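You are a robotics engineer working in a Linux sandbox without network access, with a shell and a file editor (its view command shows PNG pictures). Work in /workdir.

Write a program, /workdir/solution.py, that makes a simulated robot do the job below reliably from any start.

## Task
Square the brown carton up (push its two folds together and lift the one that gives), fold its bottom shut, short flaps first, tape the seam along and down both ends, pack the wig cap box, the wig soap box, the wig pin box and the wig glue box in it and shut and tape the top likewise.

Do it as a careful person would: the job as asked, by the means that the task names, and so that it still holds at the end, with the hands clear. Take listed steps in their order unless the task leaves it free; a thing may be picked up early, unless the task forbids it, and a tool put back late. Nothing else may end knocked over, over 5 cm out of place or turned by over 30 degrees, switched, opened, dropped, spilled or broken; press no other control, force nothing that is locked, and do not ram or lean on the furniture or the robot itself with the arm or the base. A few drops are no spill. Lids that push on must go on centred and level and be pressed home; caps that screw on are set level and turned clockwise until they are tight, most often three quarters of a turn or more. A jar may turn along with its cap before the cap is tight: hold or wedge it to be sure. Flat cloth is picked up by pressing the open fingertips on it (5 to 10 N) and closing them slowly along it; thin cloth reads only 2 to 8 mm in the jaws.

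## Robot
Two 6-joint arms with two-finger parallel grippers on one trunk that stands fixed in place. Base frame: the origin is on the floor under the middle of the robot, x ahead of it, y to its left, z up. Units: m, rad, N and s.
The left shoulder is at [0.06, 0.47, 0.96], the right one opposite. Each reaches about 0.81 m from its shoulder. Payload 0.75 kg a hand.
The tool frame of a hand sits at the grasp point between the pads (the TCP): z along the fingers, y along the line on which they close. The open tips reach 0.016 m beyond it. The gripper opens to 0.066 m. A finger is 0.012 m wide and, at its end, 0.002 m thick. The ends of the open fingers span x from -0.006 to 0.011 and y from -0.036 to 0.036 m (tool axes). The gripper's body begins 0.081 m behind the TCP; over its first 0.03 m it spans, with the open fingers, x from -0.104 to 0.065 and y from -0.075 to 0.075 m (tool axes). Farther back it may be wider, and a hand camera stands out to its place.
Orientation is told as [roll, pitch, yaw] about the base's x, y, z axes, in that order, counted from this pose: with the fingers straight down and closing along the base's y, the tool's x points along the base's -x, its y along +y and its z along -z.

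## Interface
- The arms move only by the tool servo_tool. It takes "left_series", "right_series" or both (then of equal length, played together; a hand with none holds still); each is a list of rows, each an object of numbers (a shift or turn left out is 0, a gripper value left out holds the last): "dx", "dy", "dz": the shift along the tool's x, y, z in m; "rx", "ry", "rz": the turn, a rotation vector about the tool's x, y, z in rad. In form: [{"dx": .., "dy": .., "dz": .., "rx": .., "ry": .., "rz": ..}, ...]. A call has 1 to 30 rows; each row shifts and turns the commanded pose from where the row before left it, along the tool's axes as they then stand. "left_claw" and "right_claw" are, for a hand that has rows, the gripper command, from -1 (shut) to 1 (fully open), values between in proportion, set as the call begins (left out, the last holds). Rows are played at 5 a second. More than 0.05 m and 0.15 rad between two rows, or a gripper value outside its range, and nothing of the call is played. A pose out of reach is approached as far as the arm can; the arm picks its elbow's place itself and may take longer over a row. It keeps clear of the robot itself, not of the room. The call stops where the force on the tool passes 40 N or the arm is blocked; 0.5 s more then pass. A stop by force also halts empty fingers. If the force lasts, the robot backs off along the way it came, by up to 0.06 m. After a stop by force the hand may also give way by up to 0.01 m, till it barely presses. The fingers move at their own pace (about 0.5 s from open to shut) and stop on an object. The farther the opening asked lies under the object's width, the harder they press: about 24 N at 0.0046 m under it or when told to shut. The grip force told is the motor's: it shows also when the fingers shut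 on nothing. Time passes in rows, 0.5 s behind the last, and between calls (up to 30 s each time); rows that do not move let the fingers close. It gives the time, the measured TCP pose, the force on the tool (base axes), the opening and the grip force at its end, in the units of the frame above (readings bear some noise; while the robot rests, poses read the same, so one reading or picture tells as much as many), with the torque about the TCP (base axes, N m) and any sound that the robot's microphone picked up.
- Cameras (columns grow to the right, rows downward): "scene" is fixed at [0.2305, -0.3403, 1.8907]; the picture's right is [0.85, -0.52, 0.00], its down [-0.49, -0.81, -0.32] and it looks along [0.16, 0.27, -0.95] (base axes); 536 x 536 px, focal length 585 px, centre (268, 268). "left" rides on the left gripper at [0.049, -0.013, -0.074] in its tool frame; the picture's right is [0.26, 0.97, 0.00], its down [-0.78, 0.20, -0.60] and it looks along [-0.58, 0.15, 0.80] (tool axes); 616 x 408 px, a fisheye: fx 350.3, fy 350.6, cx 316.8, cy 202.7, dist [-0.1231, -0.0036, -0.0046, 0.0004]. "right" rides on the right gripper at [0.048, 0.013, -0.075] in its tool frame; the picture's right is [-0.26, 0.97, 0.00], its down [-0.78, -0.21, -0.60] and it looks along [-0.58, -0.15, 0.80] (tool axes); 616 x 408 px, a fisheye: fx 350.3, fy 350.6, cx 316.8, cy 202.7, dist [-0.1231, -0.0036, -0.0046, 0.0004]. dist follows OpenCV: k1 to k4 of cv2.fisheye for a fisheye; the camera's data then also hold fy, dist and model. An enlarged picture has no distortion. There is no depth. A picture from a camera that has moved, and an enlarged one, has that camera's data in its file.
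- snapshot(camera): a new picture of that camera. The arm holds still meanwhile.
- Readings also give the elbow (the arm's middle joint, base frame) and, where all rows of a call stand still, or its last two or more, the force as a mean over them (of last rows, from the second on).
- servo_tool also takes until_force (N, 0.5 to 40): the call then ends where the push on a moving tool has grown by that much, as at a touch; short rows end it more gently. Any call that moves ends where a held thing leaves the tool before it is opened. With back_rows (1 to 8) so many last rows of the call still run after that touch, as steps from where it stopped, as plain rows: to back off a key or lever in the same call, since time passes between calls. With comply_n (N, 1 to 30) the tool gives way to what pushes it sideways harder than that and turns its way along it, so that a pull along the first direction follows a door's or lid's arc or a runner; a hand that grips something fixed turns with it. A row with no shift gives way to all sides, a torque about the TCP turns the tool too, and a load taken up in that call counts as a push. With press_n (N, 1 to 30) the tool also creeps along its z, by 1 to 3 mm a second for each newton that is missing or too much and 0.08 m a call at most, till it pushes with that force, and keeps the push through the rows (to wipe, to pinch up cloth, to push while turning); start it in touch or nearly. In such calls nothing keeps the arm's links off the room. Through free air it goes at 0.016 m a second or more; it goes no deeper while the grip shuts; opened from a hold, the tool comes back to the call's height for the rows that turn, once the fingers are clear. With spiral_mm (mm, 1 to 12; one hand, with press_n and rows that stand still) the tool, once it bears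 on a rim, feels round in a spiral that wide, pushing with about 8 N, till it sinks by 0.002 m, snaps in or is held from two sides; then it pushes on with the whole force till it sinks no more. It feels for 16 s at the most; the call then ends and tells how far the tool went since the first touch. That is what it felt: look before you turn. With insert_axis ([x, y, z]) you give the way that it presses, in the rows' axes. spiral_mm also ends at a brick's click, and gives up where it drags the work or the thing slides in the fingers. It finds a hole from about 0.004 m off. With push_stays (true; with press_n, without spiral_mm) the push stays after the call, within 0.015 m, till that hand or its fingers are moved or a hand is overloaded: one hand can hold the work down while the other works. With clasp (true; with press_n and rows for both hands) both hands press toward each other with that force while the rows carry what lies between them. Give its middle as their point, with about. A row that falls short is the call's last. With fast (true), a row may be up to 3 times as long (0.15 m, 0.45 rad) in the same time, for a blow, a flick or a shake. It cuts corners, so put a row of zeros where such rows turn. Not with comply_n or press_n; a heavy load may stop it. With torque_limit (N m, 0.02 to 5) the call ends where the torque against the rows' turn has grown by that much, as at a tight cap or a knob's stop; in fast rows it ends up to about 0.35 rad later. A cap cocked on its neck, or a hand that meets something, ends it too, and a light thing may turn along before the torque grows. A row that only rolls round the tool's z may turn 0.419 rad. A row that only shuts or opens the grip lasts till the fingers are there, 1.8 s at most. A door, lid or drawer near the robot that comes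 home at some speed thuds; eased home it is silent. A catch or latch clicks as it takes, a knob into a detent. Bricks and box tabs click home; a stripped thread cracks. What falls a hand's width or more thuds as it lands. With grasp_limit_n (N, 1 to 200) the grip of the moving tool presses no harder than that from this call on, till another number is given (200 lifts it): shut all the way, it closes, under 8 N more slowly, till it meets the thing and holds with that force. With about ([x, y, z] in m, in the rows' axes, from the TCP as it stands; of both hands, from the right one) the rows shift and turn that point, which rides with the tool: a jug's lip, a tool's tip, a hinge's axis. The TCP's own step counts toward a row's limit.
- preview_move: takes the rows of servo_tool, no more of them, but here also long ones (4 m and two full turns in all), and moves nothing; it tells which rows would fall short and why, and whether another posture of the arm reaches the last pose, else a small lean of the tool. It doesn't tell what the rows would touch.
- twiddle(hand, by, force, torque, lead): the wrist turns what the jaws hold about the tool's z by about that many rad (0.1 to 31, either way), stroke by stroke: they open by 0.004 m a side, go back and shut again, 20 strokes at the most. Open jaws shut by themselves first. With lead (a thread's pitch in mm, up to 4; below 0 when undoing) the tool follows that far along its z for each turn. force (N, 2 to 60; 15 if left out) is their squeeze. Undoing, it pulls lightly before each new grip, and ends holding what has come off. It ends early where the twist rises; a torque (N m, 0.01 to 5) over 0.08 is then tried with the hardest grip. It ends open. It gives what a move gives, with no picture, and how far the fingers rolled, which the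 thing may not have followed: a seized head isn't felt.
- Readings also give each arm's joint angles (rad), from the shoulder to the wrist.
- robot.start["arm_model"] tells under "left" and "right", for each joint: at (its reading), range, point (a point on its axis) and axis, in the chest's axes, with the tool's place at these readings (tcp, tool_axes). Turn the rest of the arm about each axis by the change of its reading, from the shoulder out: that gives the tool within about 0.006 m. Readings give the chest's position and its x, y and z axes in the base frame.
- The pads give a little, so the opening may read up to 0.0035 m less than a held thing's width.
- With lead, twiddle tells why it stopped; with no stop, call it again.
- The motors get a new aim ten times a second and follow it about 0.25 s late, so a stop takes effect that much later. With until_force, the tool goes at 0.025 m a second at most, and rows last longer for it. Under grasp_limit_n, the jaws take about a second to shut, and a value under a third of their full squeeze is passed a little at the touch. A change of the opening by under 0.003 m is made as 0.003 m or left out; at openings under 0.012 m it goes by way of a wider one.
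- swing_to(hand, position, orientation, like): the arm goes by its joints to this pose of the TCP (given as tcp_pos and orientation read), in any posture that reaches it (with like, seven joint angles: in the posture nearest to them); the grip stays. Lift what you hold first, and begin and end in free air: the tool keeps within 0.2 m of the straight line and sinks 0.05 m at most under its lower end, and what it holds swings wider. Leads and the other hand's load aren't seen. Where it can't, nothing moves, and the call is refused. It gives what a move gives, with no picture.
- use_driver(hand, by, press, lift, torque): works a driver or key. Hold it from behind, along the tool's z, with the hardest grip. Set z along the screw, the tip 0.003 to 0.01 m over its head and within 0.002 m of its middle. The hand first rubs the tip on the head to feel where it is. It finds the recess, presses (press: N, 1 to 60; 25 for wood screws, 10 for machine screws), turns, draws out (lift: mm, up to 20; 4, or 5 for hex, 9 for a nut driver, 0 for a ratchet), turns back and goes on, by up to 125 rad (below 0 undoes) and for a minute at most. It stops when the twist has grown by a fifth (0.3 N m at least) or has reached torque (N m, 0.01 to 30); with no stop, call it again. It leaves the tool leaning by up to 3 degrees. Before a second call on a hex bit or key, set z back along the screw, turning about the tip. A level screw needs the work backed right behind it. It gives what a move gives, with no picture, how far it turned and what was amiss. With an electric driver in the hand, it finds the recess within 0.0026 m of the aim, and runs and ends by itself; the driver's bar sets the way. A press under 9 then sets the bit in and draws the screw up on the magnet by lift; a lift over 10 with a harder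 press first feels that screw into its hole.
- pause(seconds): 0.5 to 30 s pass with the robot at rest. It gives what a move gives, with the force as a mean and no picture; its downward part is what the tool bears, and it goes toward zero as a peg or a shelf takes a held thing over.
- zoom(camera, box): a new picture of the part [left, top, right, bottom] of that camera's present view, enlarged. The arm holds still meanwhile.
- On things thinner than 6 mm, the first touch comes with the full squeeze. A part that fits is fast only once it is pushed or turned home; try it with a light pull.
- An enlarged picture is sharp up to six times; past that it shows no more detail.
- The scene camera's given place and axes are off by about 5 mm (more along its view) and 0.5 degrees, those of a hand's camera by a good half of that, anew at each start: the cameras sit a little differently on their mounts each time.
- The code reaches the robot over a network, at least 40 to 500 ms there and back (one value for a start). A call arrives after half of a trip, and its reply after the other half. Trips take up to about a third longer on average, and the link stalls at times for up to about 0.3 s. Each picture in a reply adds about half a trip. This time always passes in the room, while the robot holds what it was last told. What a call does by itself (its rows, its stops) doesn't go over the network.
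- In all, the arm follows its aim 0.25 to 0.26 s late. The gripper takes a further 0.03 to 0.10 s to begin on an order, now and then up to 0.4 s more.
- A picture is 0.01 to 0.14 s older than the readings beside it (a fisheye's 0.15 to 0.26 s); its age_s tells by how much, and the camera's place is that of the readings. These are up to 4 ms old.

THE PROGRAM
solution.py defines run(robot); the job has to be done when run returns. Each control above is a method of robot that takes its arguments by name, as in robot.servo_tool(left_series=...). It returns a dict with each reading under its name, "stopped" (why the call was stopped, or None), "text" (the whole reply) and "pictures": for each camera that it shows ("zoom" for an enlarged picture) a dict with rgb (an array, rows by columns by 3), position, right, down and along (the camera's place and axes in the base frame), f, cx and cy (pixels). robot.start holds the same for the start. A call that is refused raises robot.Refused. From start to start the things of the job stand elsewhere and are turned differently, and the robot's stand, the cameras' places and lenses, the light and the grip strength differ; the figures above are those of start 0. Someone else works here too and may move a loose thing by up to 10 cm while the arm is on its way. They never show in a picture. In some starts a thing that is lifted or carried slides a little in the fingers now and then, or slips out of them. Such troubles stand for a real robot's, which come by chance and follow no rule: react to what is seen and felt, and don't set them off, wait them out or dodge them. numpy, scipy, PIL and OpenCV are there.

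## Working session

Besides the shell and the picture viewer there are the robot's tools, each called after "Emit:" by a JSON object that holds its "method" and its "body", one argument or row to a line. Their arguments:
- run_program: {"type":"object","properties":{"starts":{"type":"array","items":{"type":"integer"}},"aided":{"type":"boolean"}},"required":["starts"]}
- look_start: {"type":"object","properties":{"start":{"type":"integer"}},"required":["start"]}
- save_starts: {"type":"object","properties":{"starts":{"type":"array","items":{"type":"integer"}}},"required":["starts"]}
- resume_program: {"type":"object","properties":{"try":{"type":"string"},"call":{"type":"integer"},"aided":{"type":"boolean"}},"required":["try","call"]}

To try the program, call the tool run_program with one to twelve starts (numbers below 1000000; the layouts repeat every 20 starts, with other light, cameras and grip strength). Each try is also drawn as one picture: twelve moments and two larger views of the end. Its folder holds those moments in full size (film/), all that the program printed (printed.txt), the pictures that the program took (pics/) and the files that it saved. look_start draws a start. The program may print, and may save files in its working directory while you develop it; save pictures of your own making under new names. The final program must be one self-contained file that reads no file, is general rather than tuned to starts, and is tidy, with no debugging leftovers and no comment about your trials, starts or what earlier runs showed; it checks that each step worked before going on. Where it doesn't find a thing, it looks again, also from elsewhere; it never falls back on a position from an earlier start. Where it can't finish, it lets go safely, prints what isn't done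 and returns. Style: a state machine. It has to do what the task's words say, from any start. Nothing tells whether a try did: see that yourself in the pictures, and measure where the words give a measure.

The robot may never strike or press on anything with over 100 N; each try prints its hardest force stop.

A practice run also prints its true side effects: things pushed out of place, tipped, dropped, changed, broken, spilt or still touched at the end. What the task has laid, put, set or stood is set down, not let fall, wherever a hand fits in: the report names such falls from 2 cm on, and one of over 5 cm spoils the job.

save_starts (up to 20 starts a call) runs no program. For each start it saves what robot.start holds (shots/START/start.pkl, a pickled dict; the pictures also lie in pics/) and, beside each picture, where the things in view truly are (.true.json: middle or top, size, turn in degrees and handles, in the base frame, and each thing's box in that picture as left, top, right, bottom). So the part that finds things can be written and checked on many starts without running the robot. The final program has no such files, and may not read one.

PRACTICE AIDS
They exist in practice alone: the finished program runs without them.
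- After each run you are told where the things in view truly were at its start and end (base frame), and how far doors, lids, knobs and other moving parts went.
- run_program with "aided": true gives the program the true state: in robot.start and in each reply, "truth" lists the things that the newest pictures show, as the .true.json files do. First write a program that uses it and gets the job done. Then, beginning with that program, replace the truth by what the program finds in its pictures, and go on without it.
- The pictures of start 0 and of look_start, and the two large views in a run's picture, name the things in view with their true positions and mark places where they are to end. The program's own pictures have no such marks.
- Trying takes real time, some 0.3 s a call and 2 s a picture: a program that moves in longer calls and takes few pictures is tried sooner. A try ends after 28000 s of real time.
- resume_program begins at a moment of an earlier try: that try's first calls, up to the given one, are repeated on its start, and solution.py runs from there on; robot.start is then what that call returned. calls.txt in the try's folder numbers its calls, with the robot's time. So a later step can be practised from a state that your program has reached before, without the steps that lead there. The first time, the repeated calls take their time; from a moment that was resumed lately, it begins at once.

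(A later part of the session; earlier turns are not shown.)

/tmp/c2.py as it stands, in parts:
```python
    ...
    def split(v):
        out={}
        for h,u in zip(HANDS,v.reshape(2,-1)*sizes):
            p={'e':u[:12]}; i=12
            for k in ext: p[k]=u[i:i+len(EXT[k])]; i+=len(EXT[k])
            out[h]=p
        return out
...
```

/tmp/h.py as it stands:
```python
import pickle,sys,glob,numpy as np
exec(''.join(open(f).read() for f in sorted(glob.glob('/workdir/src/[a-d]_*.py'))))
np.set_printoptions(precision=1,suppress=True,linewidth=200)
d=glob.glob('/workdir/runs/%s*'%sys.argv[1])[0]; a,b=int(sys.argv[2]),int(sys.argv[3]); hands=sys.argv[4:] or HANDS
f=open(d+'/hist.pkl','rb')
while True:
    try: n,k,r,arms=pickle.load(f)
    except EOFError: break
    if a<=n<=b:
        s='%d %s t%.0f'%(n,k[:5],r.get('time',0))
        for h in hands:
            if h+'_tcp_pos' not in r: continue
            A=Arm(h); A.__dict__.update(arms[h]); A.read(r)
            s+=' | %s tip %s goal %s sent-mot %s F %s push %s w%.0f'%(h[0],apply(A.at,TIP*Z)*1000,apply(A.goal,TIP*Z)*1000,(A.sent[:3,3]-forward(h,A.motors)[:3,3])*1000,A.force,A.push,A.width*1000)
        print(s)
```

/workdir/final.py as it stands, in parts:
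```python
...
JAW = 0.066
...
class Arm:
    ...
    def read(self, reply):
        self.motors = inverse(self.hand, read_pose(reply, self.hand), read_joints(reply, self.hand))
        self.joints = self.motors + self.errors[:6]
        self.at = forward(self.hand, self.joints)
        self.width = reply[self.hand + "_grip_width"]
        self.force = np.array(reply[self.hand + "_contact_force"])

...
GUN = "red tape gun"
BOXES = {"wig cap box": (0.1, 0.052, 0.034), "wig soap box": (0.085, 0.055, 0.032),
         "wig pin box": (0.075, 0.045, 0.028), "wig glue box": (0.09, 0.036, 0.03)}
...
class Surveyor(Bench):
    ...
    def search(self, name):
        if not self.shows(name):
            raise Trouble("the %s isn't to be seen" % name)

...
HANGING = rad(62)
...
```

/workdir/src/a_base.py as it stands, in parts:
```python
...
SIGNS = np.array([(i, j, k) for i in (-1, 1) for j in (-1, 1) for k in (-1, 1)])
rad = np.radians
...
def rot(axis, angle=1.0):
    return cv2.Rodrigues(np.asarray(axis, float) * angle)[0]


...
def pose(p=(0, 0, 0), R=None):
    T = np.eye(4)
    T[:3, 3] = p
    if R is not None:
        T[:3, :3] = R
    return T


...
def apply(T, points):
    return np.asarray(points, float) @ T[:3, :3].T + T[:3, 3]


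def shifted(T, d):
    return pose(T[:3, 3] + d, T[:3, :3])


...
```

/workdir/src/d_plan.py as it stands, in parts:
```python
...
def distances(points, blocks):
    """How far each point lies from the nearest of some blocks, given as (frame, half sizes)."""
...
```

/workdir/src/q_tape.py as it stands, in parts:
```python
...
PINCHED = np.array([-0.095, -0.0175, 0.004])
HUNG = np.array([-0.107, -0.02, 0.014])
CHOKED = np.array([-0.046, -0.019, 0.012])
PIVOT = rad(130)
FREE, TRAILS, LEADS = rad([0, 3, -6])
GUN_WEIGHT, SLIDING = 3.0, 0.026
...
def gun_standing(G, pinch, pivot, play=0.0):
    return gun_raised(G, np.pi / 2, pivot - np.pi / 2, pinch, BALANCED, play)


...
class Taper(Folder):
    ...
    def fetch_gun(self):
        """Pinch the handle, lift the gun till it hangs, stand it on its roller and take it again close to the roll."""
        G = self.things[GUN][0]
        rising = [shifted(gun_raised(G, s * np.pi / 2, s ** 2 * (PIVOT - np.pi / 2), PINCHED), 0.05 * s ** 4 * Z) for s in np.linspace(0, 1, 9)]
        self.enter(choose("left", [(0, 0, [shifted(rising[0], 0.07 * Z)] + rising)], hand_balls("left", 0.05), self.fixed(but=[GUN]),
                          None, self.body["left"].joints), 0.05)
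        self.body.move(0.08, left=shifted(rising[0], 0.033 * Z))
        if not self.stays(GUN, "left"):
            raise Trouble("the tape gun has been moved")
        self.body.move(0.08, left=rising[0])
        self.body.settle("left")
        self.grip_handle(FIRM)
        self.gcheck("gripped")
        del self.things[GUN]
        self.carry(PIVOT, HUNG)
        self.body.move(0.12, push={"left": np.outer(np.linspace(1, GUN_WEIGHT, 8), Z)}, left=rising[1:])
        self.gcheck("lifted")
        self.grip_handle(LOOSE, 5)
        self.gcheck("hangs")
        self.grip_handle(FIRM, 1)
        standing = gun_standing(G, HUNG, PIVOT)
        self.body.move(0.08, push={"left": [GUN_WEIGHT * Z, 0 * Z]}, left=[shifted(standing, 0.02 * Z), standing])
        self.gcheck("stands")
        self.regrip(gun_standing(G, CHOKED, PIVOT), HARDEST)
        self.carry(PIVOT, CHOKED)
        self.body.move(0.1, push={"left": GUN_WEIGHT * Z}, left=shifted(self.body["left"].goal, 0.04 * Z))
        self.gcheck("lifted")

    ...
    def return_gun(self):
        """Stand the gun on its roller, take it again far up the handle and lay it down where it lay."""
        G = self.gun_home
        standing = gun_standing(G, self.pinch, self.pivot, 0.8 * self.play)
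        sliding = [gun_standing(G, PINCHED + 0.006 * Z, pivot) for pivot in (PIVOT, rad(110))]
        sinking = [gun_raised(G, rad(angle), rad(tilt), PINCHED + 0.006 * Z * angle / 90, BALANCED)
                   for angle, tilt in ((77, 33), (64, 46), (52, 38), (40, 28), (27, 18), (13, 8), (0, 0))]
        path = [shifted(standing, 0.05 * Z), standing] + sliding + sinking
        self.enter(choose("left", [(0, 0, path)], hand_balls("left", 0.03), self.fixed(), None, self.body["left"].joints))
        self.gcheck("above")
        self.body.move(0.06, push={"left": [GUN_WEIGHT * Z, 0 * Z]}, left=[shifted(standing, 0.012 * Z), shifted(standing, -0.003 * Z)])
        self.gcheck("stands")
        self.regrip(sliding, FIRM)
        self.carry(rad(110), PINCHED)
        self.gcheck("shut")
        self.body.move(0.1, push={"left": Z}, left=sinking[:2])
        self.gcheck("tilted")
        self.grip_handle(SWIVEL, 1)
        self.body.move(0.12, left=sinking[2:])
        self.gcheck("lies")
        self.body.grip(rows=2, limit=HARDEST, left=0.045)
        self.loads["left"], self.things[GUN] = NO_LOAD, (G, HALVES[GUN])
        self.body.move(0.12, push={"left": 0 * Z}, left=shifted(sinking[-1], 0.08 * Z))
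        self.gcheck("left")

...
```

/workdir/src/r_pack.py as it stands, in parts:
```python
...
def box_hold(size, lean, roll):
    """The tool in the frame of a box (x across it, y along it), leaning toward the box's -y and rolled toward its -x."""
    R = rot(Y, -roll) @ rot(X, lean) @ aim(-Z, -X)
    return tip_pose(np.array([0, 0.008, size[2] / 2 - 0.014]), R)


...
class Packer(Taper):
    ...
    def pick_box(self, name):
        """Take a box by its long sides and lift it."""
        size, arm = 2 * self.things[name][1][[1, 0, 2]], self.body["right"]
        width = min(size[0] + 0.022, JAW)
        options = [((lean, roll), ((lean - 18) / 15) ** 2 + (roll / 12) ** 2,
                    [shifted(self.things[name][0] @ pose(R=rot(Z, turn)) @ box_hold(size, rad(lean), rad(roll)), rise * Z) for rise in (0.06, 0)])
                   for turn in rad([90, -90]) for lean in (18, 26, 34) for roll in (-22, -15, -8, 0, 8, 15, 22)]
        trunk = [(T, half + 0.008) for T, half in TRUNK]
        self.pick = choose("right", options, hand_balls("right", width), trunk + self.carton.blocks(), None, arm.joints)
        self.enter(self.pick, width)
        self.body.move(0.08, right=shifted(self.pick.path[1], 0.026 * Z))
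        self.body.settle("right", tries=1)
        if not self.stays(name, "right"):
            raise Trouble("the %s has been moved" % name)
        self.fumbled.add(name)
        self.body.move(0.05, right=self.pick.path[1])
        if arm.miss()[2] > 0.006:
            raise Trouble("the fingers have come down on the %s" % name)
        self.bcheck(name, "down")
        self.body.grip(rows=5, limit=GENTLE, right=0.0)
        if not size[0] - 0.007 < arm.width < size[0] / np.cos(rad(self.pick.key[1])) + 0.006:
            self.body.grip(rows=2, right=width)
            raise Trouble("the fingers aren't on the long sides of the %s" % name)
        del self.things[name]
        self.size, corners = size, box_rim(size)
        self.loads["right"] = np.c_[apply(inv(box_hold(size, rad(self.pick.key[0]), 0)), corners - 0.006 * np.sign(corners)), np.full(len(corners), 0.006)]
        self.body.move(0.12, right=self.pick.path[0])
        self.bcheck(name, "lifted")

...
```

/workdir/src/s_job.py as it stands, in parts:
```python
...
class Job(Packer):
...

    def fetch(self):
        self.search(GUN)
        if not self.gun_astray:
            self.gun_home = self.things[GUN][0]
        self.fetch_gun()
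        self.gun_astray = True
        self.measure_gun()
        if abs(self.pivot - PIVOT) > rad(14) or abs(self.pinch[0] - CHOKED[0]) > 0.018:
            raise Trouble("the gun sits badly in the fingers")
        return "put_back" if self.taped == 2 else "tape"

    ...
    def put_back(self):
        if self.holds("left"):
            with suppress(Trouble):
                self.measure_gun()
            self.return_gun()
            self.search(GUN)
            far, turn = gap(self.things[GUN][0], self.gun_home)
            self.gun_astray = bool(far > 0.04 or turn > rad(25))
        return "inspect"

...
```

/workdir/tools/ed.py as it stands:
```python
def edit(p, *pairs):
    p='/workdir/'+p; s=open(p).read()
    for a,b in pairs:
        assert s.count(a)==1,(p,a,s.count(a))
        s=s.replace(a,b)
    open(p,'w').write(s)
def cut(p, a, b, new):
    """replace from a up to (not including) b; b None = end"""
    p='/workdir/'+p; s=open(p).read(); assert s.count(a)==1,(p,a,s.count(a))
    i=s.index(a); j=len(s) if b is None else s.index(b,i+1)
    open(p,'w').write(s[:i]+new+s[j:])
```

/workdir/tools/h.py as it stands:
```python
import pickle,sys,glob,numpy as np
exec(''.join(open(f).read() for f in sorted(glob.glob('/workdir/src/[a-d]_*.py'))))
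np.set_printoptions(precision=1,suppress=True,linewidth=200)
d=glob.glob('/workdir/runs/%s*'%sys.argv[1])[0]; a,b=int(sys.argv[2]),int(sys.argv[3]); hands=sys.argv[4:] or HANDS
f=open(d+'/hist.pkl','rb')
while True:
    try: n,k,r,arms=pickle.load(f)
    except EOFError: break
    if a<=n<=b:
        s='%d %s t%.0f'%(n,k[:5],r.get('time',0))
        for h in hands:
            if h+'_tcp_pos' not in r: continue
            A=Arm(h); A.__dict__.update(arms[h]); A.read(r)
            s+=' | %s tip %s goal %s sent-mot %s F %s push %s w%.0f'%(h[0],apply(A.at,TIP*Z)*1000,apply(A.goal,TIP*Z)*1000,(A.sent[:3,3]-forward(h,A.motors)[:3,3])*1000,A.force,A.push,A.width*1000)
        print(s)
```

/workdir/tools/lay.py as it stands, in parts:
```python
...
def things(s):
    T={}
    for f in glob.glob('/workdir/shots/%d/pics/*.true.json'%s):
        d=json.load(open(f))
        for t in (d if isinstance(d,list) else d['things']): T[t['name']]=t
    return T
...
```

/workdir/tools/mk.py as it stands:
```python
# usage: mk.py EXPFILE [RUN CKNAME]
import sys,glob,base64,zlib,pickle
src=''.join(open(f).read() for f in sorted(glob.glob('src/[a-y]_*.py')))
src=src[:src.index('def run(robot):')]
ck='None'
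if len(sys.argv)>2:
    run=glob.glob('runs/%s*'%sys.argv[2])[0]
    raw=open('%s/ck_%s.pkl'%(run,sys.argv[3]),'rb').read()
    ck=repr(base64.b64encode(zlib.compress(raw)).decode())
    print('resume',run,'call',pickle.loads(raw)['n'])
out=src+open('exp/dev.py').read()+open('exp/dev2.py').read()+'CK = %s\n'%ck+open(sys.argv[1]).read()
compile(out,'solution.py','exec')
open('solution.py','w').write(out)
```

View /tmp/m.png

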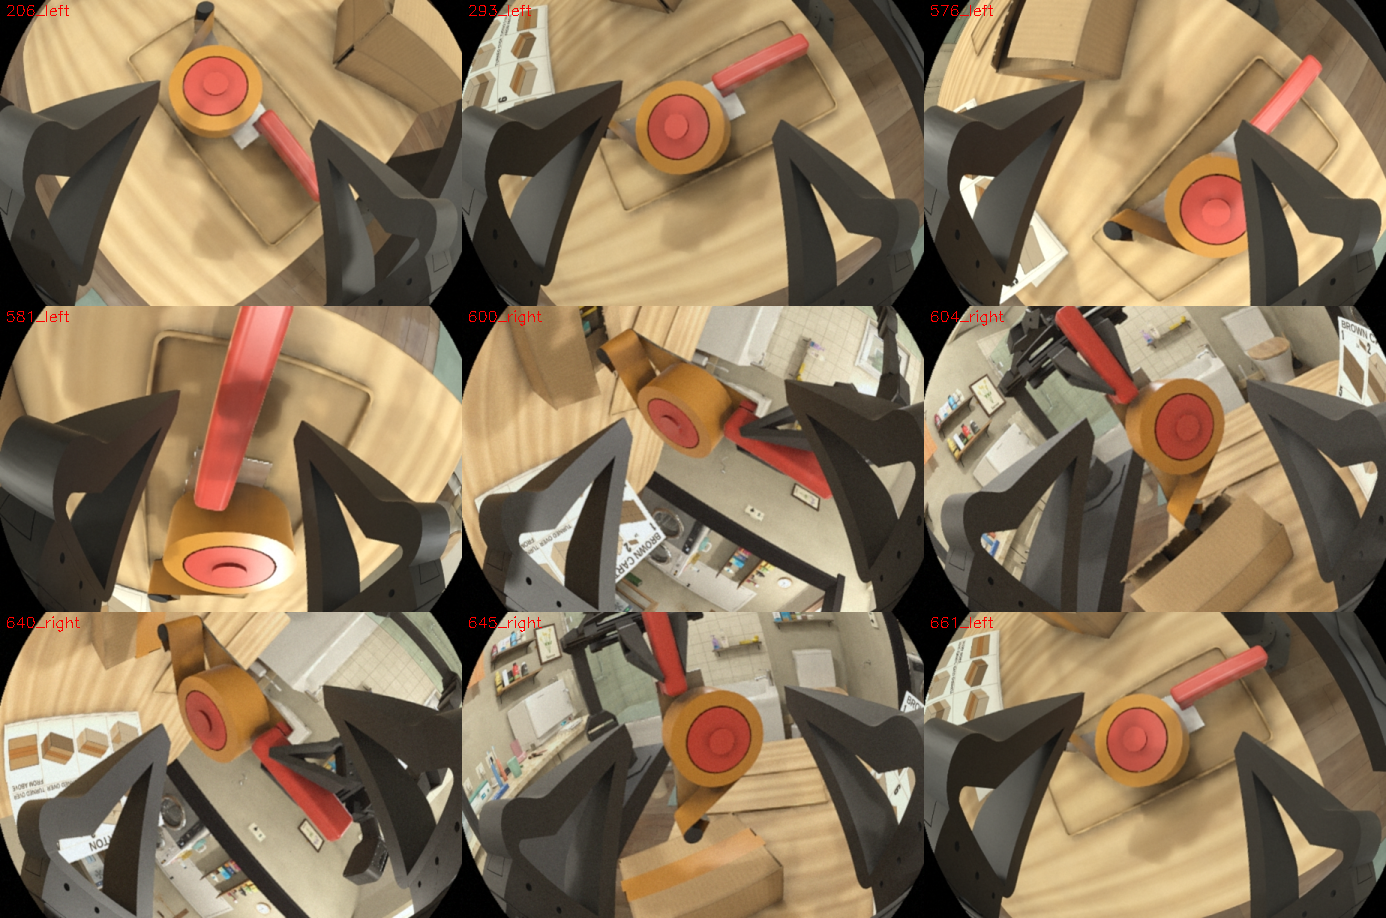

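```bash
cd /workdir && grep -n "def gcheck" -A22 src/z_*.py | head -40; for r in runs/105_start* runs/104_start*; do echo "$(basename $r) $(grep 'FOUND red' $r/log.txt | sed 's/.*gun \([0-9-]*\),\([0-9-]*\).*true \([0-9-]*\),\([0-9-]*\),[0-9]* y\([-0-9.]*\).*/\3,\4,\5(\1,\2)/' | uniq | tr '\n' ' ')"; done
```

```text
105_start51 511,477,7.0(506,482) 511,477,7.0(505,485) 511,477,7.0(504,485) 506,479,9.0(499,487) 506,479,9.0(499,486) 506,479,9.0(501,486) 500,482,9.0(494,489) 
105_start58 509,390,2.0(512,383) 509,390,2.0(512,384) 509,390,2.0(525,384) 505,392,3.0(509,385) 505,392,3.0(522,386) 500,393,3.0(504,388) 
105_start60 501,411,3.0(498,414) 501,411,3.0(498,415) 501,411,3.0(512,416) 494,411,3.0(491,415) 494,411,3.0(491,416) 494,411,3.0(504,415) 488,413,4.0(485,417) 488,413,4.0(494,419) 481,413,4.0(478,417) 
105_start64 455,478,-8.0(454,474) 455,478,-8.0(453,478) 455,478,-8.0(449,478) 449,479,-8.0(446,479) 432,484,-7.0(430,483) 432,484,-7.0(429,484) 432,484,-7.0(437,483) 426,484,-6.0(424,484) 
105_start65 466,413,-1.0(468,415) 466,413,-1.0(468,417) 466,413,-1.0(479,417) 460,413,0.0(461,416) 460,413,0.0(472,417) 454,412,1.0(455,415) 
105_start71 511,477,7.0(505,481) 511,477,7.0(506,484) 511,477,7.0(520,485) 511,477,8.0(506,484) 511,477,8.0(518,485) 509,474,9.0(505,481) 
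105_start72 416,395,0.0(426,394) 416,395,0.0(424,395) 416,395,0.0(437,396) 409,399,1.0(417,398) 409,399,1.0(416,398) 409,399,1.0(432,398) 403,399,2.0(411,398) 
105_start83 502,509,-2.0(497,507) 502,509,-2.0(496,509) 502,509,-2.0(493,510) 499,509,-2.0(493,509) 499,509,-2.0(493,510) 499,509,-2.0(490,509) 497,510,-1.0(491,510) 
105_start86 362,507,-2.0(362,511) 362,507,-2.0(363,510) 362,507,-2.0(378,509) 352,510,0.0(353,512) 352,510,0.0(366,513) 350,512,0.0(351,513) 350,512,0.0(364,514) 344,513,1.0(345,515) 
105_start90 357,491,-11.0(355,494) 357,491,-11.0(355,493) 357,491,-11.0(354,495) 352,494,-10.0(349,496) 352,494,-10.0(350,496) 352,494,-10.0(350,497) 347,495,-10.0(343,497) 
105_start93 358,437,-5.0(368,433) 358,437,-5.0(363,437) 358,437,-5.0(366,437) 353,439,-4.0(358,438) 353,439,-4.0(371,438) 350,438,-3.0(355,438) 
105_start97 355,399,-1.0(360,418) 355,399,-1.0(351,492) 355,399,-1.0(258,466) 355,399,-1.0(150,-700) 355,399,-1.0(357,416) 355,399,-1.0(359,498) 355,399,-1.0(341,371) 355,399,-1.0(150,-700) 
104_start51 511,477,7.0(506,481) 
104_start54 502,378,1.0(500,382) 502,378,1.0(500,381) 502,378,1.0(512,380) 496,376,2.0(494,379) 496,376,2.0(494,378) 496,376,2.0(507,379) 491,376,2.0(489,378) 
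104_start59 359,444,-11.0(366,443) 359,444,-11.0(364,443) 359,444,-11.0(369,444) 354,446,-10.0(359,445) 354,446,-10.0(370,445) 350,449,-8.0(355,447) 350,449,-8.0(369,448) 346,451,-7.0(351,450) 
104_start61 356,442,1.0(358,440) 356,442,1.0(356,441) 356,442,1.0(370,442) 349,444,3.0(351,442) 349,444,3.0(365,445) 344,446,5.0(346,444) 
104_start62 505,308,-1.0(495,313) 505,308,-1.0(494,314) 505,308,-1.0(495,315) 502,305,0.0(491,310) 502,305,0.0(491,309) 502,305,0.0(499,311) 498,301,0.0(487,305) 
104_start63 502,509,-2.0(496,509) 502,509,-2.0(496,510) 502,509,-2.0(508,511) 496,512,-1.0(491,513) 496,512,-1.0(502,513) 491,514,0.0(486,515) 
104_start66 362,507,-2.0(363,508) 362,507,-2.0(364,509) 362,507,-2.0(371,509) 356,507,-1.0(358,509) 356,507,-1.0(358,508) 356,507,-1.0(371,509) 352,508,0.0(354,509) 
104_start68 458,477,-8.0(467,477) 458,477,-8.0(465,478) 458,477,-8.0(463,479) 453,477,-8.0(460,478) 453,477,-8.0(461,478) 453,477,-8.0(467,478) 448,478,-8.0(455,479) 
104_start69 401,418,-4.0(403,418) 401,418,-4.0(401,419) 401,418,-4.0(405,419) 391,420,-2.0(391,420) 391,420,-2.0(391,421) 391,420,-2.0(406,419) 381,421,-2.0(381,421) 381,421,-2.0(381,422) 381,421,-2.0(394,423) 373,424,0.0(373,424) 
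104_start70 357,491,-11.0(368,490) 357,491,-11.0(356,492) 357,491,-11.0(359,493) 355,492,-10.0(352,493) 355,492,-10.0(353,493) 355,492,-10.0(359,493) 351,493,-9.0(348,494) 351,493,-9.0(349,495) 351,493,-9.0(354,495) 345,496,-8.0(342,496) 345,496,-8.0(343,496) 345,496,-8.0(355,497) 338,498,-7.0(336,498) 
104_start73 358,437,-5.0(362,437) 358,437,-5.0(361,439) 358,437,-5.0(360,439) 351,440,-5.0(354,441) 351,440,-5.0(354,442) 351,440,-5.0(368,442) 344,441,-5.0(347,442) 
104_start77 355,399,-1.0(356,400) 355,399,-1.0(354,401) 355,399,-1.0(356,402) 350,400,0.0(350,401) 350,400,0.0(350,400) 350,400,0.0(359,402) 347,398,0.0(347,400) grep: src/z_*.py: No such file or directory
```

```bash
cd /workdir && python3 - <<'E'
exec(open('/workdir/tools/ed.py').read())
edit('src/q_tape.py',('''        """Stand the gun on its roller, take it again far up the handle and lay it down where it lay."""
        G = self.gun_home
''','''        """Stand the gun on its roller, take it again far up the handle and lay it down where it lay; it slips back a little as it sinks."""
        G = self.gun_home @ pose(0.006 * X)
'''))
edit('src/s_job.py',('''    def fetch(self):
        self.search(GUN)
''','''    def fetch(self):
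        self.gun_astray |= GUN not in self.things
        self.search(GUN)
'''),('far > 0.04 or turn > rad(25)','far > 0.025 or turn > rad(18)'))
E
grep -n "cap box" runs/105_start83/log.txt | cut -c1-200 | head -40; grep -n "TROUBLE" -B8 runs/105_start86/log.txt | cut -c1-220 | tail -12
```

```text
4:  FOUND wig cap box 380,-88,761 y88 q0.52 | true 386,-88,761 y-92.0 t0
238:  FOUND wig cap box 379,-90,761 y88 q0.50 | true 385,-90,761 y-92.0 t0
241:  FOUND wig cap box 400,-72,761 y88 q0.60 | true 408,-71,761 y-92.0 t0
242:    TROUBLE the wig cap box has been moved
253:  FOUND wig cap box 403,-71,761 y88 q0.49 | true 408,-71,761 y-92.0 t0
256:  FOUND wig cap box 405,-73,761 y92 q0.65 | true 408,-71,761 y-92.0 t0
257:    TROUBLE the fingers have come down on the wig cap box
268:  FOUND wig cap box 402,-70,761 y88 q0.51 | true 409,-71,761 y-92.0 t0
271:  FOUND wig cap box 401,-71,761 y88 q0.68 | true 409,-71,761 y-92.0 t0
272:    TROUBLE the fingers have come down on the wig cap box
283:  FOUND wig cap box 402,-70,761 y88 q0.51 | true 409,-71,761 y-92.0 t0
286:  FOUND wig cap box 401,-71,761 y88 q0.67 | true 409,-71,761 y-92.0 t0
299:  FOUND wig cap box 367,92,761 y93 q0.53 | true 373,93,761 y-87.0 t0
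33-    high -1.8 [-1.1 -2.3 -5.6]
34:    TROUBLE the right fingertip doesn't meet its fold
--
125-    travel left 0.5 2
126-  FOUND red tape gun 378,509,773 y-1 q0.76 | true 362,507,773 y-2.0 t0
127-[220 t472] gripped L m 0,0,0 F -4,1,6 w21.8 R m 2,0,2 F -7,0,2 w66.0 | gun pinch -94,-17,4 pivot -0 play -0.6 roller -288,-213,-145 lean 90 axis 0,0,57 own 85 90 grip 21.9
128-[221 t476] lifted L m 0,0,0 F 12,-5,-8 w21.8 R m 2,0,2 F -7,0,1 w66.0 | gun pinch -97,-17,8 pivot 101 play -0.4 roller -375,-201,-88 lean 24 axis -42,28,28 own -2 29 grip 22.2
129-[222 t478] hangs L m -2,2,2 F 7,-4,-5 w21.8 R m 2,0,2 F -8,0,0 w66.0 | gun pinch -104,-17,9 pivot 133 play -0.1 roller -272,-277,-121 lean -3 axis -47,33,-3 own -0 -3 grip 7.0
130-[224 t481] stands L m 1,1,-2 F -1,1,7 w21.8 R m 2,0,3 F -7,0,0 w66.0 | gun pinch -104,-17,9 pivot 134 play -0.4 roller -269,-271,-164 lean 9 axis -47,32,-4 own 21 -4 grip 21.3
131-[225 t482] open L m 1,1,-2 F -1,-2,5 w25.7 R m 3,0,3 F -6,-1,0 w66.0 | gun pinch -102,-17,32 pivot 127 play -2.3 roller -271,-268,-165 lean 14 axis -42,39,0 own 19 0 grip 0.3
132-[226 t484] slid L m -1,6,10 F 3,7,17 w29.0 R m 3,0,3 F -6,-1,1 w66.0 | gun pinch -77,-17,31 pivot 121 play 11.5 roller -336,-309,-165 lean 30 axis -33,47,0 own 36 0 grip 11.1
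133:    TROUBLE the handle has jammed in the fingers
```

```bash
cd /workdir && cat > tools/fg.py <<'E'
# fg.py RUN...: gun-in-hand figures at each fetch (stands / open / slid)
import sys,re,glob
for r in sys.argv[1:]:
  for f in sorted(glob.glob('/workdir/runs/%s_start*/log.txt'%r)):
    L=open(f).read().split('STATE ')
    for s in L:
        if not s.startswith('fetch'): continue
        o=[]
        for k in ('hangs','stands','open','slid'):
            m=re.search(r'\] %s L m (\S+) .*?w([\d.]+) .*?pinch (\S+) pivot (\S+) play (\S+) .*own (\S+) (\S+)'%k,s)
            if m: p=m[3].split(','); o.append('%s %s,%s p%s o%s/%s'%(k[:2],p[0],p[2],m[4],m[6],m[7])+(' m'+m[1] if k=='stands' else '')+(' w'+m[2] if k=='slid' else ''))
        t=re.search('TROUBLE (.*)',s)
        print(f.split('/')[3].replace('start',''),' | '.join(o),t[1][:22] if t else '')
E
python3 tools/fg.py 105 104
```

```text
105_51 ha -103,7 p130 o-0/-0 | st -101,7 p130 o21/-0 m1,0,-2 | op -102,9 p130 o20/0 | sl -44,9 p130 o20/0 w25.7 
105_51 ha -104,7 p131 o-0/-1 | st -102,7 p132 o21/-2 m1,0,-1 | op -103,15 p130 o21/-0 | sl -45,16 p130 o20/-0 w25.7 
105_58 ha -106,11 p131 o-0/-1 | st -109,10 p132 o21/-2 m-1,2,0 | op -108,16 p131 o20/-0 | sl -50,15 p130 o20/-0 w25.9 
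105_58 ha -107,9 p133 o-1/-3 | st -110,8 p133 o21/-3 m-1,2,1 | op -108,17 p132 o20/-0 | sl -48,18 p131 o19/-0 w25.9 
105_60 ha -107,8 p130 o-1/1 | st -105,9 p130 o20/0 m1,0,1 | op -105,9 p129 o20/0 | sl -45,7 p130 o20/0 w25.8 
105_60 ha -108,4 p132 o-1/-2 | st -106,6 p132 o21/-2 m2,2,1 | op -104,12 p131 o21/-0 | sl -46,13 p131 o20/-0 w25.8 
105_60 ha -107,5 p130 o-0/0 | st -105,7 p130 o21/0 m1,1,1 | op -104,4 p130 o20/0 | sl -45,2 p130 o20/0 w25.8 
105_64 ha -107,7 p134 o-1/-4 | st -107,7 p135 o21/-4 m0,0,1 | op -107,19 p132 o20/-0 | sl -56,20 p131 o22/-1 w26.7 
105_64 ha -107,8 p133 o-1/-3 | st -107,7 p134 o21/-3 m1,0,1 | op -104,35 p125 o20/0 | sl -80,34 p123 o34/-2 w28.5 the handle has jammed 
105_64 ha -108,8 p133 o-1/-3 | st -108,7 p133 o21/-3 m0,2,2 | op -108,18 p131 o20/-0 | sl -48,17 p130 o20/-0 w25.7 
105_65 ha -104,8 p131 o-0/-1 | st -103,9 p131 o21/-1 m0,0,-2 | op -103,14 p130 o21/-0 | sl -45,14 p130 o20/0 w25.9 
105_65 ha -105,10 p131 o-0/-1 | st -104,10 p132 o21/-2 m0,1,-1 | op -103,18 p131 o21/-0 | sl -46,17 p130 o21/-0 w25.9 
105_71 ha -103,9 p130 o-1/-0 | st -100,9 p130 o20/-1 m1,0,-3 | op -100,16 p129 o20/0 | sl -48,15 p130 o20/0 w26.0 
105_71 ha -101,10 p129 o-0/1 | st -98,10 p130 o21/0 m1,0,-5 | op -99,10 p129 o21/0 | sl -43,10 p129 o20/0 w25.9 
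105_72 ha -110,12 p132 o-0/-2 | st -111,12 p133 o21/-2 m0,1,5 | op -105,20 p131 o21/-0 | sl -46,20 p130 o20/-0 w25.6 
105_72 ha -110,12 p132 o-1/-2 | st -111,12 p132 o21/-2 m0,1,4 | op -106,17 p131 o21/-0 | sl -47,17 p131 o20/-0 w25.6 
105_83 ha -105,4 p131 o-0/-1 | st -105,4 p132 o21/-2 m0,0,0 | op -105,12 p130 o20/-0 | sl -47,11 p131 o20/-0 w25.8 
105_83 ha -104,5 p131 o-0/-1 | st -104,4 p132 o21/-2 m1,0,-1 | op -104,10 p131 o20/-0 | sl -47,10 p131 o20/-0 w25.8 
105_86 ha -104,9 p133 o-0/-3 | st -104,9 p134 o21/-4 m1,1,-2 | op -102,32 p127 o19/0 | sl -77,31 p121 o36/0 w29.0 the handle has jammed 
105_86 ha -103,8 p132 o-0/-2 | st -103,9 p132 o21/-2 m1,0,-2 | op -103,16 p131 o20/-0 | sl -46,17 p131 o19/-0 w25.7 
105_86 ha -104,8 p133 o-1/-3 | st -103,8 p133 o20/-3 m2,1,-1 | op -104,22 p131 o20/-0 | sl -55,21 p131 o23/-1 w26.7 
105_90 ha -106,3 p133 o-0/-2 | st -106,3 p133 o21/-2 m1,0,1 | op -106,14 p130 o21/0 | sl -46,12 p129 o21/0 w25.7 
105_90 ha -107,3 p132 o0/-2 | st -105,3 p132 o21/-2 m1,0,1 | op -107,11 p131 o21/-0 | sl -45,10 p131 o21/-0 w25.7 
105_93 ha -105,11 p132 o-0/-2 | st -105,10 p133 o21/-2 m1,-1,0 | op -107,18 p131 o20/-0 | sl -47,19 p131 o20/-0 w25.9 
105_93 ha -106,12 p134 o-1/-3 | st -106,11 p134 o20/-4 m-1,0,0 | op -107,21 p132 o20/-0 | sl -46,21 p132 o20/-0 w25.7 
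104_54 ha -106,8 p133 o-0/-2 | st -104,8 p133 o21/-2 m3,1,0 | op -104,16 p131 o21/-0 | sl -44,18 p131 o20/-0 w25.7 
104_54 ha -105,8 p131 o-0/-0 | st -105,8 p131 o20/-1 m1,0,0 | op -105,13 p130 o20/-0 | sl -46,11 p130 o20/-0 w25.7 
104_59 ha -105,9 p132 o-0/-2 | st -106,8 p132 o21/-2 m2,1,0 | op -107,16 p131 o21/-0 | sl -47,15 p131 o21/-0 w25.8 
104_59 ha -106,10 p134 o-0/-3 | st -107,9 p133 o21/-3 m0,0,1 | op -108,19 p131 o21/-0 | sl -47,17 p131 o20/-0 w25.8 
104_59 ha -103,11 p131 o-0/-1 | st -105,10 p131 o20/-1 m0,0,-1 | op -105,16 p131 o20/-0 | sl -47,14 p131 o19/-0 w25.8 the gun sits badly in 
104_61 ha -105,7 p131 o-1/-1 | st -106,7 p131 o20/-1 m1,1,0 | op -105,12 p131 o20/-0 | sl -47,12 p131 o19/-0 w25.8 
104_61 ha -104,6 p132 o-1/-2 | st -104,7 p132 o20/-2 m1,2,-2 | op -104,14 p131 o20/-0 | sl -45,13 p131 o20/-0 w25.8 
104_62 ha -104,-2 p131 o0/-1 | st -101,0 p131 o21/-1 m0,1,-2 | op -101,7 p130 o21/0 | sl -43,4 p130 o21/0 w25.9 
104_62 ha -103,-3 p132 o0/-2 | st -101,-2 p132 o21/-2 m1,0,-2 | op -102,8 p130 o21/0 | sl -51,8 p130 o23/0 w26.4 
104_63 ha -105,4 p130 o-1/-0 | st -106,4 p130 o20/-0 m1,1,0 | op -107,5 p131 o20/-0 | sl -47,4 p130 o19/-0 w25.8 
104_63 ha -105,5 p129 o-1/1 | st -105,4 p130 o20/1 m1,0,0 | op -105,-1 p130 o20/-0 | sl -48,-2 p130 o20/0 w25.8 
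104_66 ha -103,9 p132 o-0/-1 | st -103,9 p131 o21/-2 m1,-1,-2 | op -103,16 p130 o20/-0 | sl -46,17 p130 o20/0 w25.8 
104_66 ha -104,8 p132 o-0/-2 | st -104,8 p132 o21/-2 m0,1,-1 | op -105,19 p131 o20/-0 | sl -46,18 p130 o20/-0 w25.8 
104_68 ha -108,13 p133 o-1/-3 | st -107,14 p133 o21/-3 m1,0,2 | op -106,22 p132 o21/-0 | sl -44,24 p131 o21/-0 w25.8 
104_68 ha -105,14 p131 o-0/-1 | st -104,14 p131 o20/-1 m1,0,-1 | op -104,20 p130 o21/0 | sl -46,18 p130 o20/0 w25.8 
104_69 ha -111,6 p130 o-1/0 | st -110,8 p130 o21/0 m0,2,4 | op -105,5 p130 o21/-0 | sl -46,4 p130 o21/-0 w25.7 
104_69 ha -112,7 p128 o-1/2 | st -111,8 p130 o21/1 m0,1,5 | op -107,1 p130 o21/0 | sl -47,-1 p129 o22/0 w25.7 
104_69 ha -111,8 p129 o-1/1 | st -110,9 p130 o21/0 m0,2,4 | op -107,6 p130 o21/0 | sl -45,4 p130 o20/0 w25.7 
104_70 ha -103,4 p130 o-0/0 | st -102,5 p131 o20/-1 m1,0,-2 | op -103,9 p130 o20/0 | sl -46,7 p130 o20/0 w25.9 the gun sits badly in 
104_70 ha -103,3 p131 o-0/-1 | st -103,3 p131 o20/-1 m1,1,-1 | op -103,10 p130 o20/-0 | sl -44,8 p130 o20/0 w25.9 
104_70 ha -101,6 p131 o-1/0 | st -101,6 p130 o20/-1 m2,-1,-2 | op -102,13 p129 o20/0 | sl -46,10 p129 o21/0 w25.9 
104_70 ha -103,4 p132 o-0/-1 | st -103,4 p131 o21/-2 m1,0,-1 | op -104,11 p130 o20/-0 | sl -45,10 p130 o19/-0 w25.9 
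104_73 ha -108,12 p133 o-1/-2 | st -107,11 p132 o21/-2 m0,2,1 | op -109,20 p131 o21/-0 | sl -46,20 p131 o21/-0 w25.8 
104_73 ha -109,11 p132 o-0/-2 | st -110,10 p133 o22/-2 m0,0,2 | op -110,21 p131 o21/0 | sl -48,19 p130 o22/-0 w25.8 
104_77 ha -106,7 p133 o-0/-3 | st -105,7 p133 o21/-3 m1,1,1 | op -107,18 p131 o20/-0 | sl -45,17 p131 o20/-0 w25.7 
104_77 ha -107,7 p132 o-0/-2 | st -106,7 p132 o21/-2 m1,1,1 | op -108,17 p131 o21/-0 | sl -47,17 p130 o21/-0 w25.7 
```

```bash
cd /workdir && python3 - <<'E'
exec(open('/workdir/tools/ed.py').read())
edit('src/q_tape.py',('HUNG = np.array([-0.107, -0.02, 0.014])','HUNG = np.array([-0.107, -0.02, 0.01])'),
 ('PIVOT = rad(130)\n','PIVOT, HANGING = rad([130, 131.5])\n'),
 ('standing = gun_standing(G, HUNG, PIVOT)','standing = gun_standing(G, HUNG, HANGING)'))
edit('src/r_pack.py',('''        """Take a box by its long sides and lift it."""
        size, arm = 2 * self.things[name][1][[1, 0, 2]], self.body["right"]
        width = min(size[0] + 0.022, JAW)
        options = [((lean, roll), ((lean - 18) / 15) ** 2 + (roll / 12) ** 2,
                    [shifted(self.things[name][0] @ pose(R=rot(Z, turn)) @ box_hold(size, rad(lean), rad(roll)), rise * Z) for rise in (0.06, 0)])
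''','''        """Take a box by its long sides, with the fingers no farther apart than its neighbours allow, and lift it."""
        (T, half), arm = self.things[name], self.body["right"]
        size, neighbours = 2 * half[[1, 0, 2]], [self.things[box] for box in BOXES if box != name and box in self.things]
        beside = distances(apply(T, SIGNS * [0.015, half[1], 0]), neighbours).min()
        width = min(size[0] + np.clip(beside - 0.004, 0.008, 0.022), JAW)
        options = [((lean, roll), ((lean - 18) / 15) ** 2 + (roll / 12) ** 2,
                    [shifted(T @ pose(R=rot(Z, turn)) @ box_hold(size, rad(lean), rad(roll)), rise * Z) for rise in (0.06, 0)])
'''))
E
awk '/STATE tape/{n++} n==1' runs/105_start60/log.txt | sed -n 1,36p | sed 's/R m .*| gun//; s/ axis.*own/ own/' | cut -c1-170; grep -c . runs/105_start60/hist.pkl; python3 tools/h.py 105_start60 205 245 left 2>/dev/null | grep -i "rip\|snap" | cut -c1-160
```

```text
STATE tape [191 t405]
    left 0 cost 0.2 gap 76 graze inf [-0.35  0.3   1.05 -0.43  1.21  0.67] [-1.72  0.48  1.45  1.2   1.37 -0.69]
    travel left 2.2 2
    right (35, -1) cost 0.7 gap 100 graze inf [ 1.23  0.52  1.1  -0.41  1.05  0.77] [ 1.23  0.57  1.27 -0.48  0.85  0.88]
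    travel right 1.4 2
  [197 t416] holds L m 0,1,-9 w22 R m -3,3,-5 w51 | true 385,108,866 az33 ez 0,0,10 co92 fl 90,90,90,92
[198 t417] [-0.146, -0.043, 0.0, 0.0, 0.0, 0.0] L m 1,-1,2 F -11,17,1 w21.8  pinch -45,-15,7 pivot 130 play -1.4 roller -137,5,-41 lean -2 own -1 1 grip 24.0
[199 t419] [-0.13, -0.043, 10.0, 0.052, 3.5, 0.0] L m 0,0,1 F -13,19,0 w21.8  pinch -44,-16,8 pivot 130 play 0.7 roller -124,8,-42 lean 9 own 9 1 grip 23.9
[200 t420] [-0.124, -0.043, 10.0, 0.052, 3.5, 0.0] L m -2,0,1 F -15,18,1 w21.8  pinch -44,-16,8 pivot 129 play 1.9 roller -125,11,-42 lean 11 own 11 2 grip 23.6
  .. call 201 servo_tool ['heard: rip']
[201 t421] [-0.118, -0.043, 10.0, 0.052, 3.5, 0.0] L m -2,-1,1 F -15,20,1 w22.1  pinch -44,-16,8 pivot 129 play 2.8 roller -124,10,-42 lean 12 own 12 2 grip 23.8
  .. call 202 servo_tool ['heard: rip']
[202 t423] [-0.112, -0.004, 10.0, 0.052, 3.5, 0.0] L m -2,-1,1 F -7,2,-13 w22.7  pinch -44,-17,8 pivot 126 play 4.7 roller -123,20,-3 lean 13 own 13 5 grip 23.6
[203 t426] [-0.094, 0.022, 6.0, 0.0, 0.0, 0.0] L m 0,0,-1 F -11,21,6 w21.8  pinch -46,-16,8 pivot 126 play 0.4 roller -93,21,19 lean 6 own 6 5 grip 24.4
[204 t427] [-0.094, 0.012, 8.0, 0.0, 0.0, 6.0] L m 1,0,0 F -7,14,12 w21.8  pinch -46,-17,8 pivot 126 play 0.2 roller -91,22,11 lean 8 own 8 5 grip 23.4
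[205 t428] [-0.102, 0.012, 8.0, 0.0, 0.0, 6.0] L m 2,2,0 F 7,-13,-2 w21.8  pinch -45,-16,7 pivot 127 play -1.0 roller -91,24,11 lean 6 own 6 5 grip 24.3
[206 t429] [-0.075, 0.012, 8.0, 0.0, 0.0, 7.0] L m -4,0,0 F -7,14,12 w21.8  pinch -45,-16,8 pivot 127 play -0.7 roller -76,17,11 lean 8 own 8 4 grip 23.9
[207 t430] [-0.045, 0.012, 8.0, 0.0, 0.0, 7.0] L m -4,0,0 F -7,14,12 w21.8  pinch -45,-16,8 pivot 127 play -0.6 roller -47,17,11 lean 8 own 8 4 grip 24.2
  .. call 211 servo_tool ['heard: snap']
[211 t437] [0.0, 0.012, 8.0, 0.0, 0.0, 6.5] L m -5,1,0 F -5,15,10 w21.8  pinch -45,-16,9 pivot 126 play -0.2 roller -4,21,11 lean 9 own 9 5 grip 24.0
[212 t439] [0.05, 0.012, 8.0, 0.0, 0.0, 6.5] L m -4,1,0 F -3,13,7 w21.8  pinch -45,-17,9 pivot 126 play -0.5 roller 48,20,11 lean 8 own 8 5 grip 24.1
[213 t441] [0.104, 0.012, 8.0, 0.0, 0.0, 6.5] L m -4,3,0 F -6,-12,-2 w21.8  pinch -45,-17,10 pivot 125 play -0.7 roller 100,25,11 lean 8 own 8 6 grip 23.7
[214 t443] [0.138, 0.02, 54.0, 0.0, 0.0, 0.0] L m -1,-1,0 F -14,-14,-9 w21.6  pinch -44,-19,12 pivot 126 play -0.4 roller 140,18,17 lean 52 own 53 4 grip 24.6
[215 t445] [0.138, -0.019, 54.0, 0.0, 0.0, 0.0] L m 1,-1,2 F 1,2,2 w21.6  pinch -44,-18,11 pivot 125 play -0.6 roller 142,20,-20 lean 52 own 53 4 grip 24.3
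[216 t446] [0.13, -0.019, 52.0, -0.105, -3.5, 0.0] L m 0,0,0 F 19,17,-5 w22.4  pinch -45,-19,11 pivot 125 play -3.5 roller 127,19,-18 lean 53 own 53 4 grip 23.9
[217 t447] [0.124, -0.019, 52.0, -0.105, -3.5, 0.0] L m 0,-1,1 F 21,14,-4 w22.7  pinch -45,-19,11 pivot 125 play -6.1 roller 127,21,-22 lean 50 own 51 4 grip 24.0
[218 t448] [0.118, -0.019, 52.0, -0.105, -3.5, 0.0] L m 3,-2,1 F 22,16,-5 w23.0  pinch -45,-18,11 pivot 125 play -6.5 roller 128,20,-24 lean 49 own 50 4 grip 24.0
[219 t449] [0.112, -0.019, 52.0, -0.105, -3.5, 0.0] L m 5,-3,1 F 22,14,-3 w23.5  pinch -45,-18,11 pivot 126 play -7.1 roller 127,19,-26 lean 48 own 48 5 grip 24.6
[220 t451] [0.109, -0.044, 52.0, -0.105, -3.5, 0.0] L m 7,-2,2 F 11,-1,3 w23.5  pinch -45,-19,11 pivot 126 play -7.0 roller 125,20,-50 lean 48 own 48 6 grip 23.9
[221 t453] [0.125, -0.019, 52.0, -0.105, 0.0, 0.0] L m 0,0,0 F 0,2,-13 w23.2  pinch -45,-19,11 pivot 126 play -6.8 roller 128,19,-23 lean 50 own 51 4 grip 24.4
[222 t454] [0.108, -0.019, 52.0, -0.105, -3.5, 0.0] L m 8,-2,1 F 25,14,-3 w23.2  pinch -45,-18,11 pivot 126 play -7.2 roller 126,20,-27 lean 48 own 48 6 grip 24.5
[223 t455] [0.108, -0.044, 52.0, -0.105, -3.5, 0.0] L m 8,-2,2 F 10,0,4 w23.5  pinch -45,-19,11 pivot 126 play -7.0 roller 125,22,-50 lean 48 own 48 6 grip 24.0
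[224 t457] [0.124, -0.019, 52.0, -0.105, 0.0, 0.0] L m 0,-1,-1 F -1,2,-13 w23.2  pinch -45,-19,12 pivot 125 play -6.9 roller 128,19,-24 lean 50 own 50 4 grip 23.7
[225 t458] [0.107, -0.019, 52.0, -0.105, -3.5, 0.0] L m 8,-3,2 F 23,14,-4 w23.2  pinch -45,-19,11 pivot 125 play -6.6 roller 124,22,-25 lean 49 own 49 6 grip 24.3
[226 t460] [0.107, -0.044, 52.0, -0.105, -3.5, 0.0] L m 7,-2,2 F 10,1,3 w23.5  pinch -45,-18,11 pivot 125 play -6.9 roller 124,22,-51 lean 48 own 48 6 grip 23.7
[227 t461] [0.107, -0.044, 44.0, -0.105, -3.5, 0.0] L m 8,-1,-2 F 21,15,-7 w23.5  pinch -45,-18,11 pivot 126 play -7.4 roller 127,21,-54 lean 40 own 40 6 grip 23.8
110151
237 snaps t0
241 snaps t0
```

```bash
cd /workdir && python3 tools/mk.py exp/x1.py
```

```text
(no output)
```

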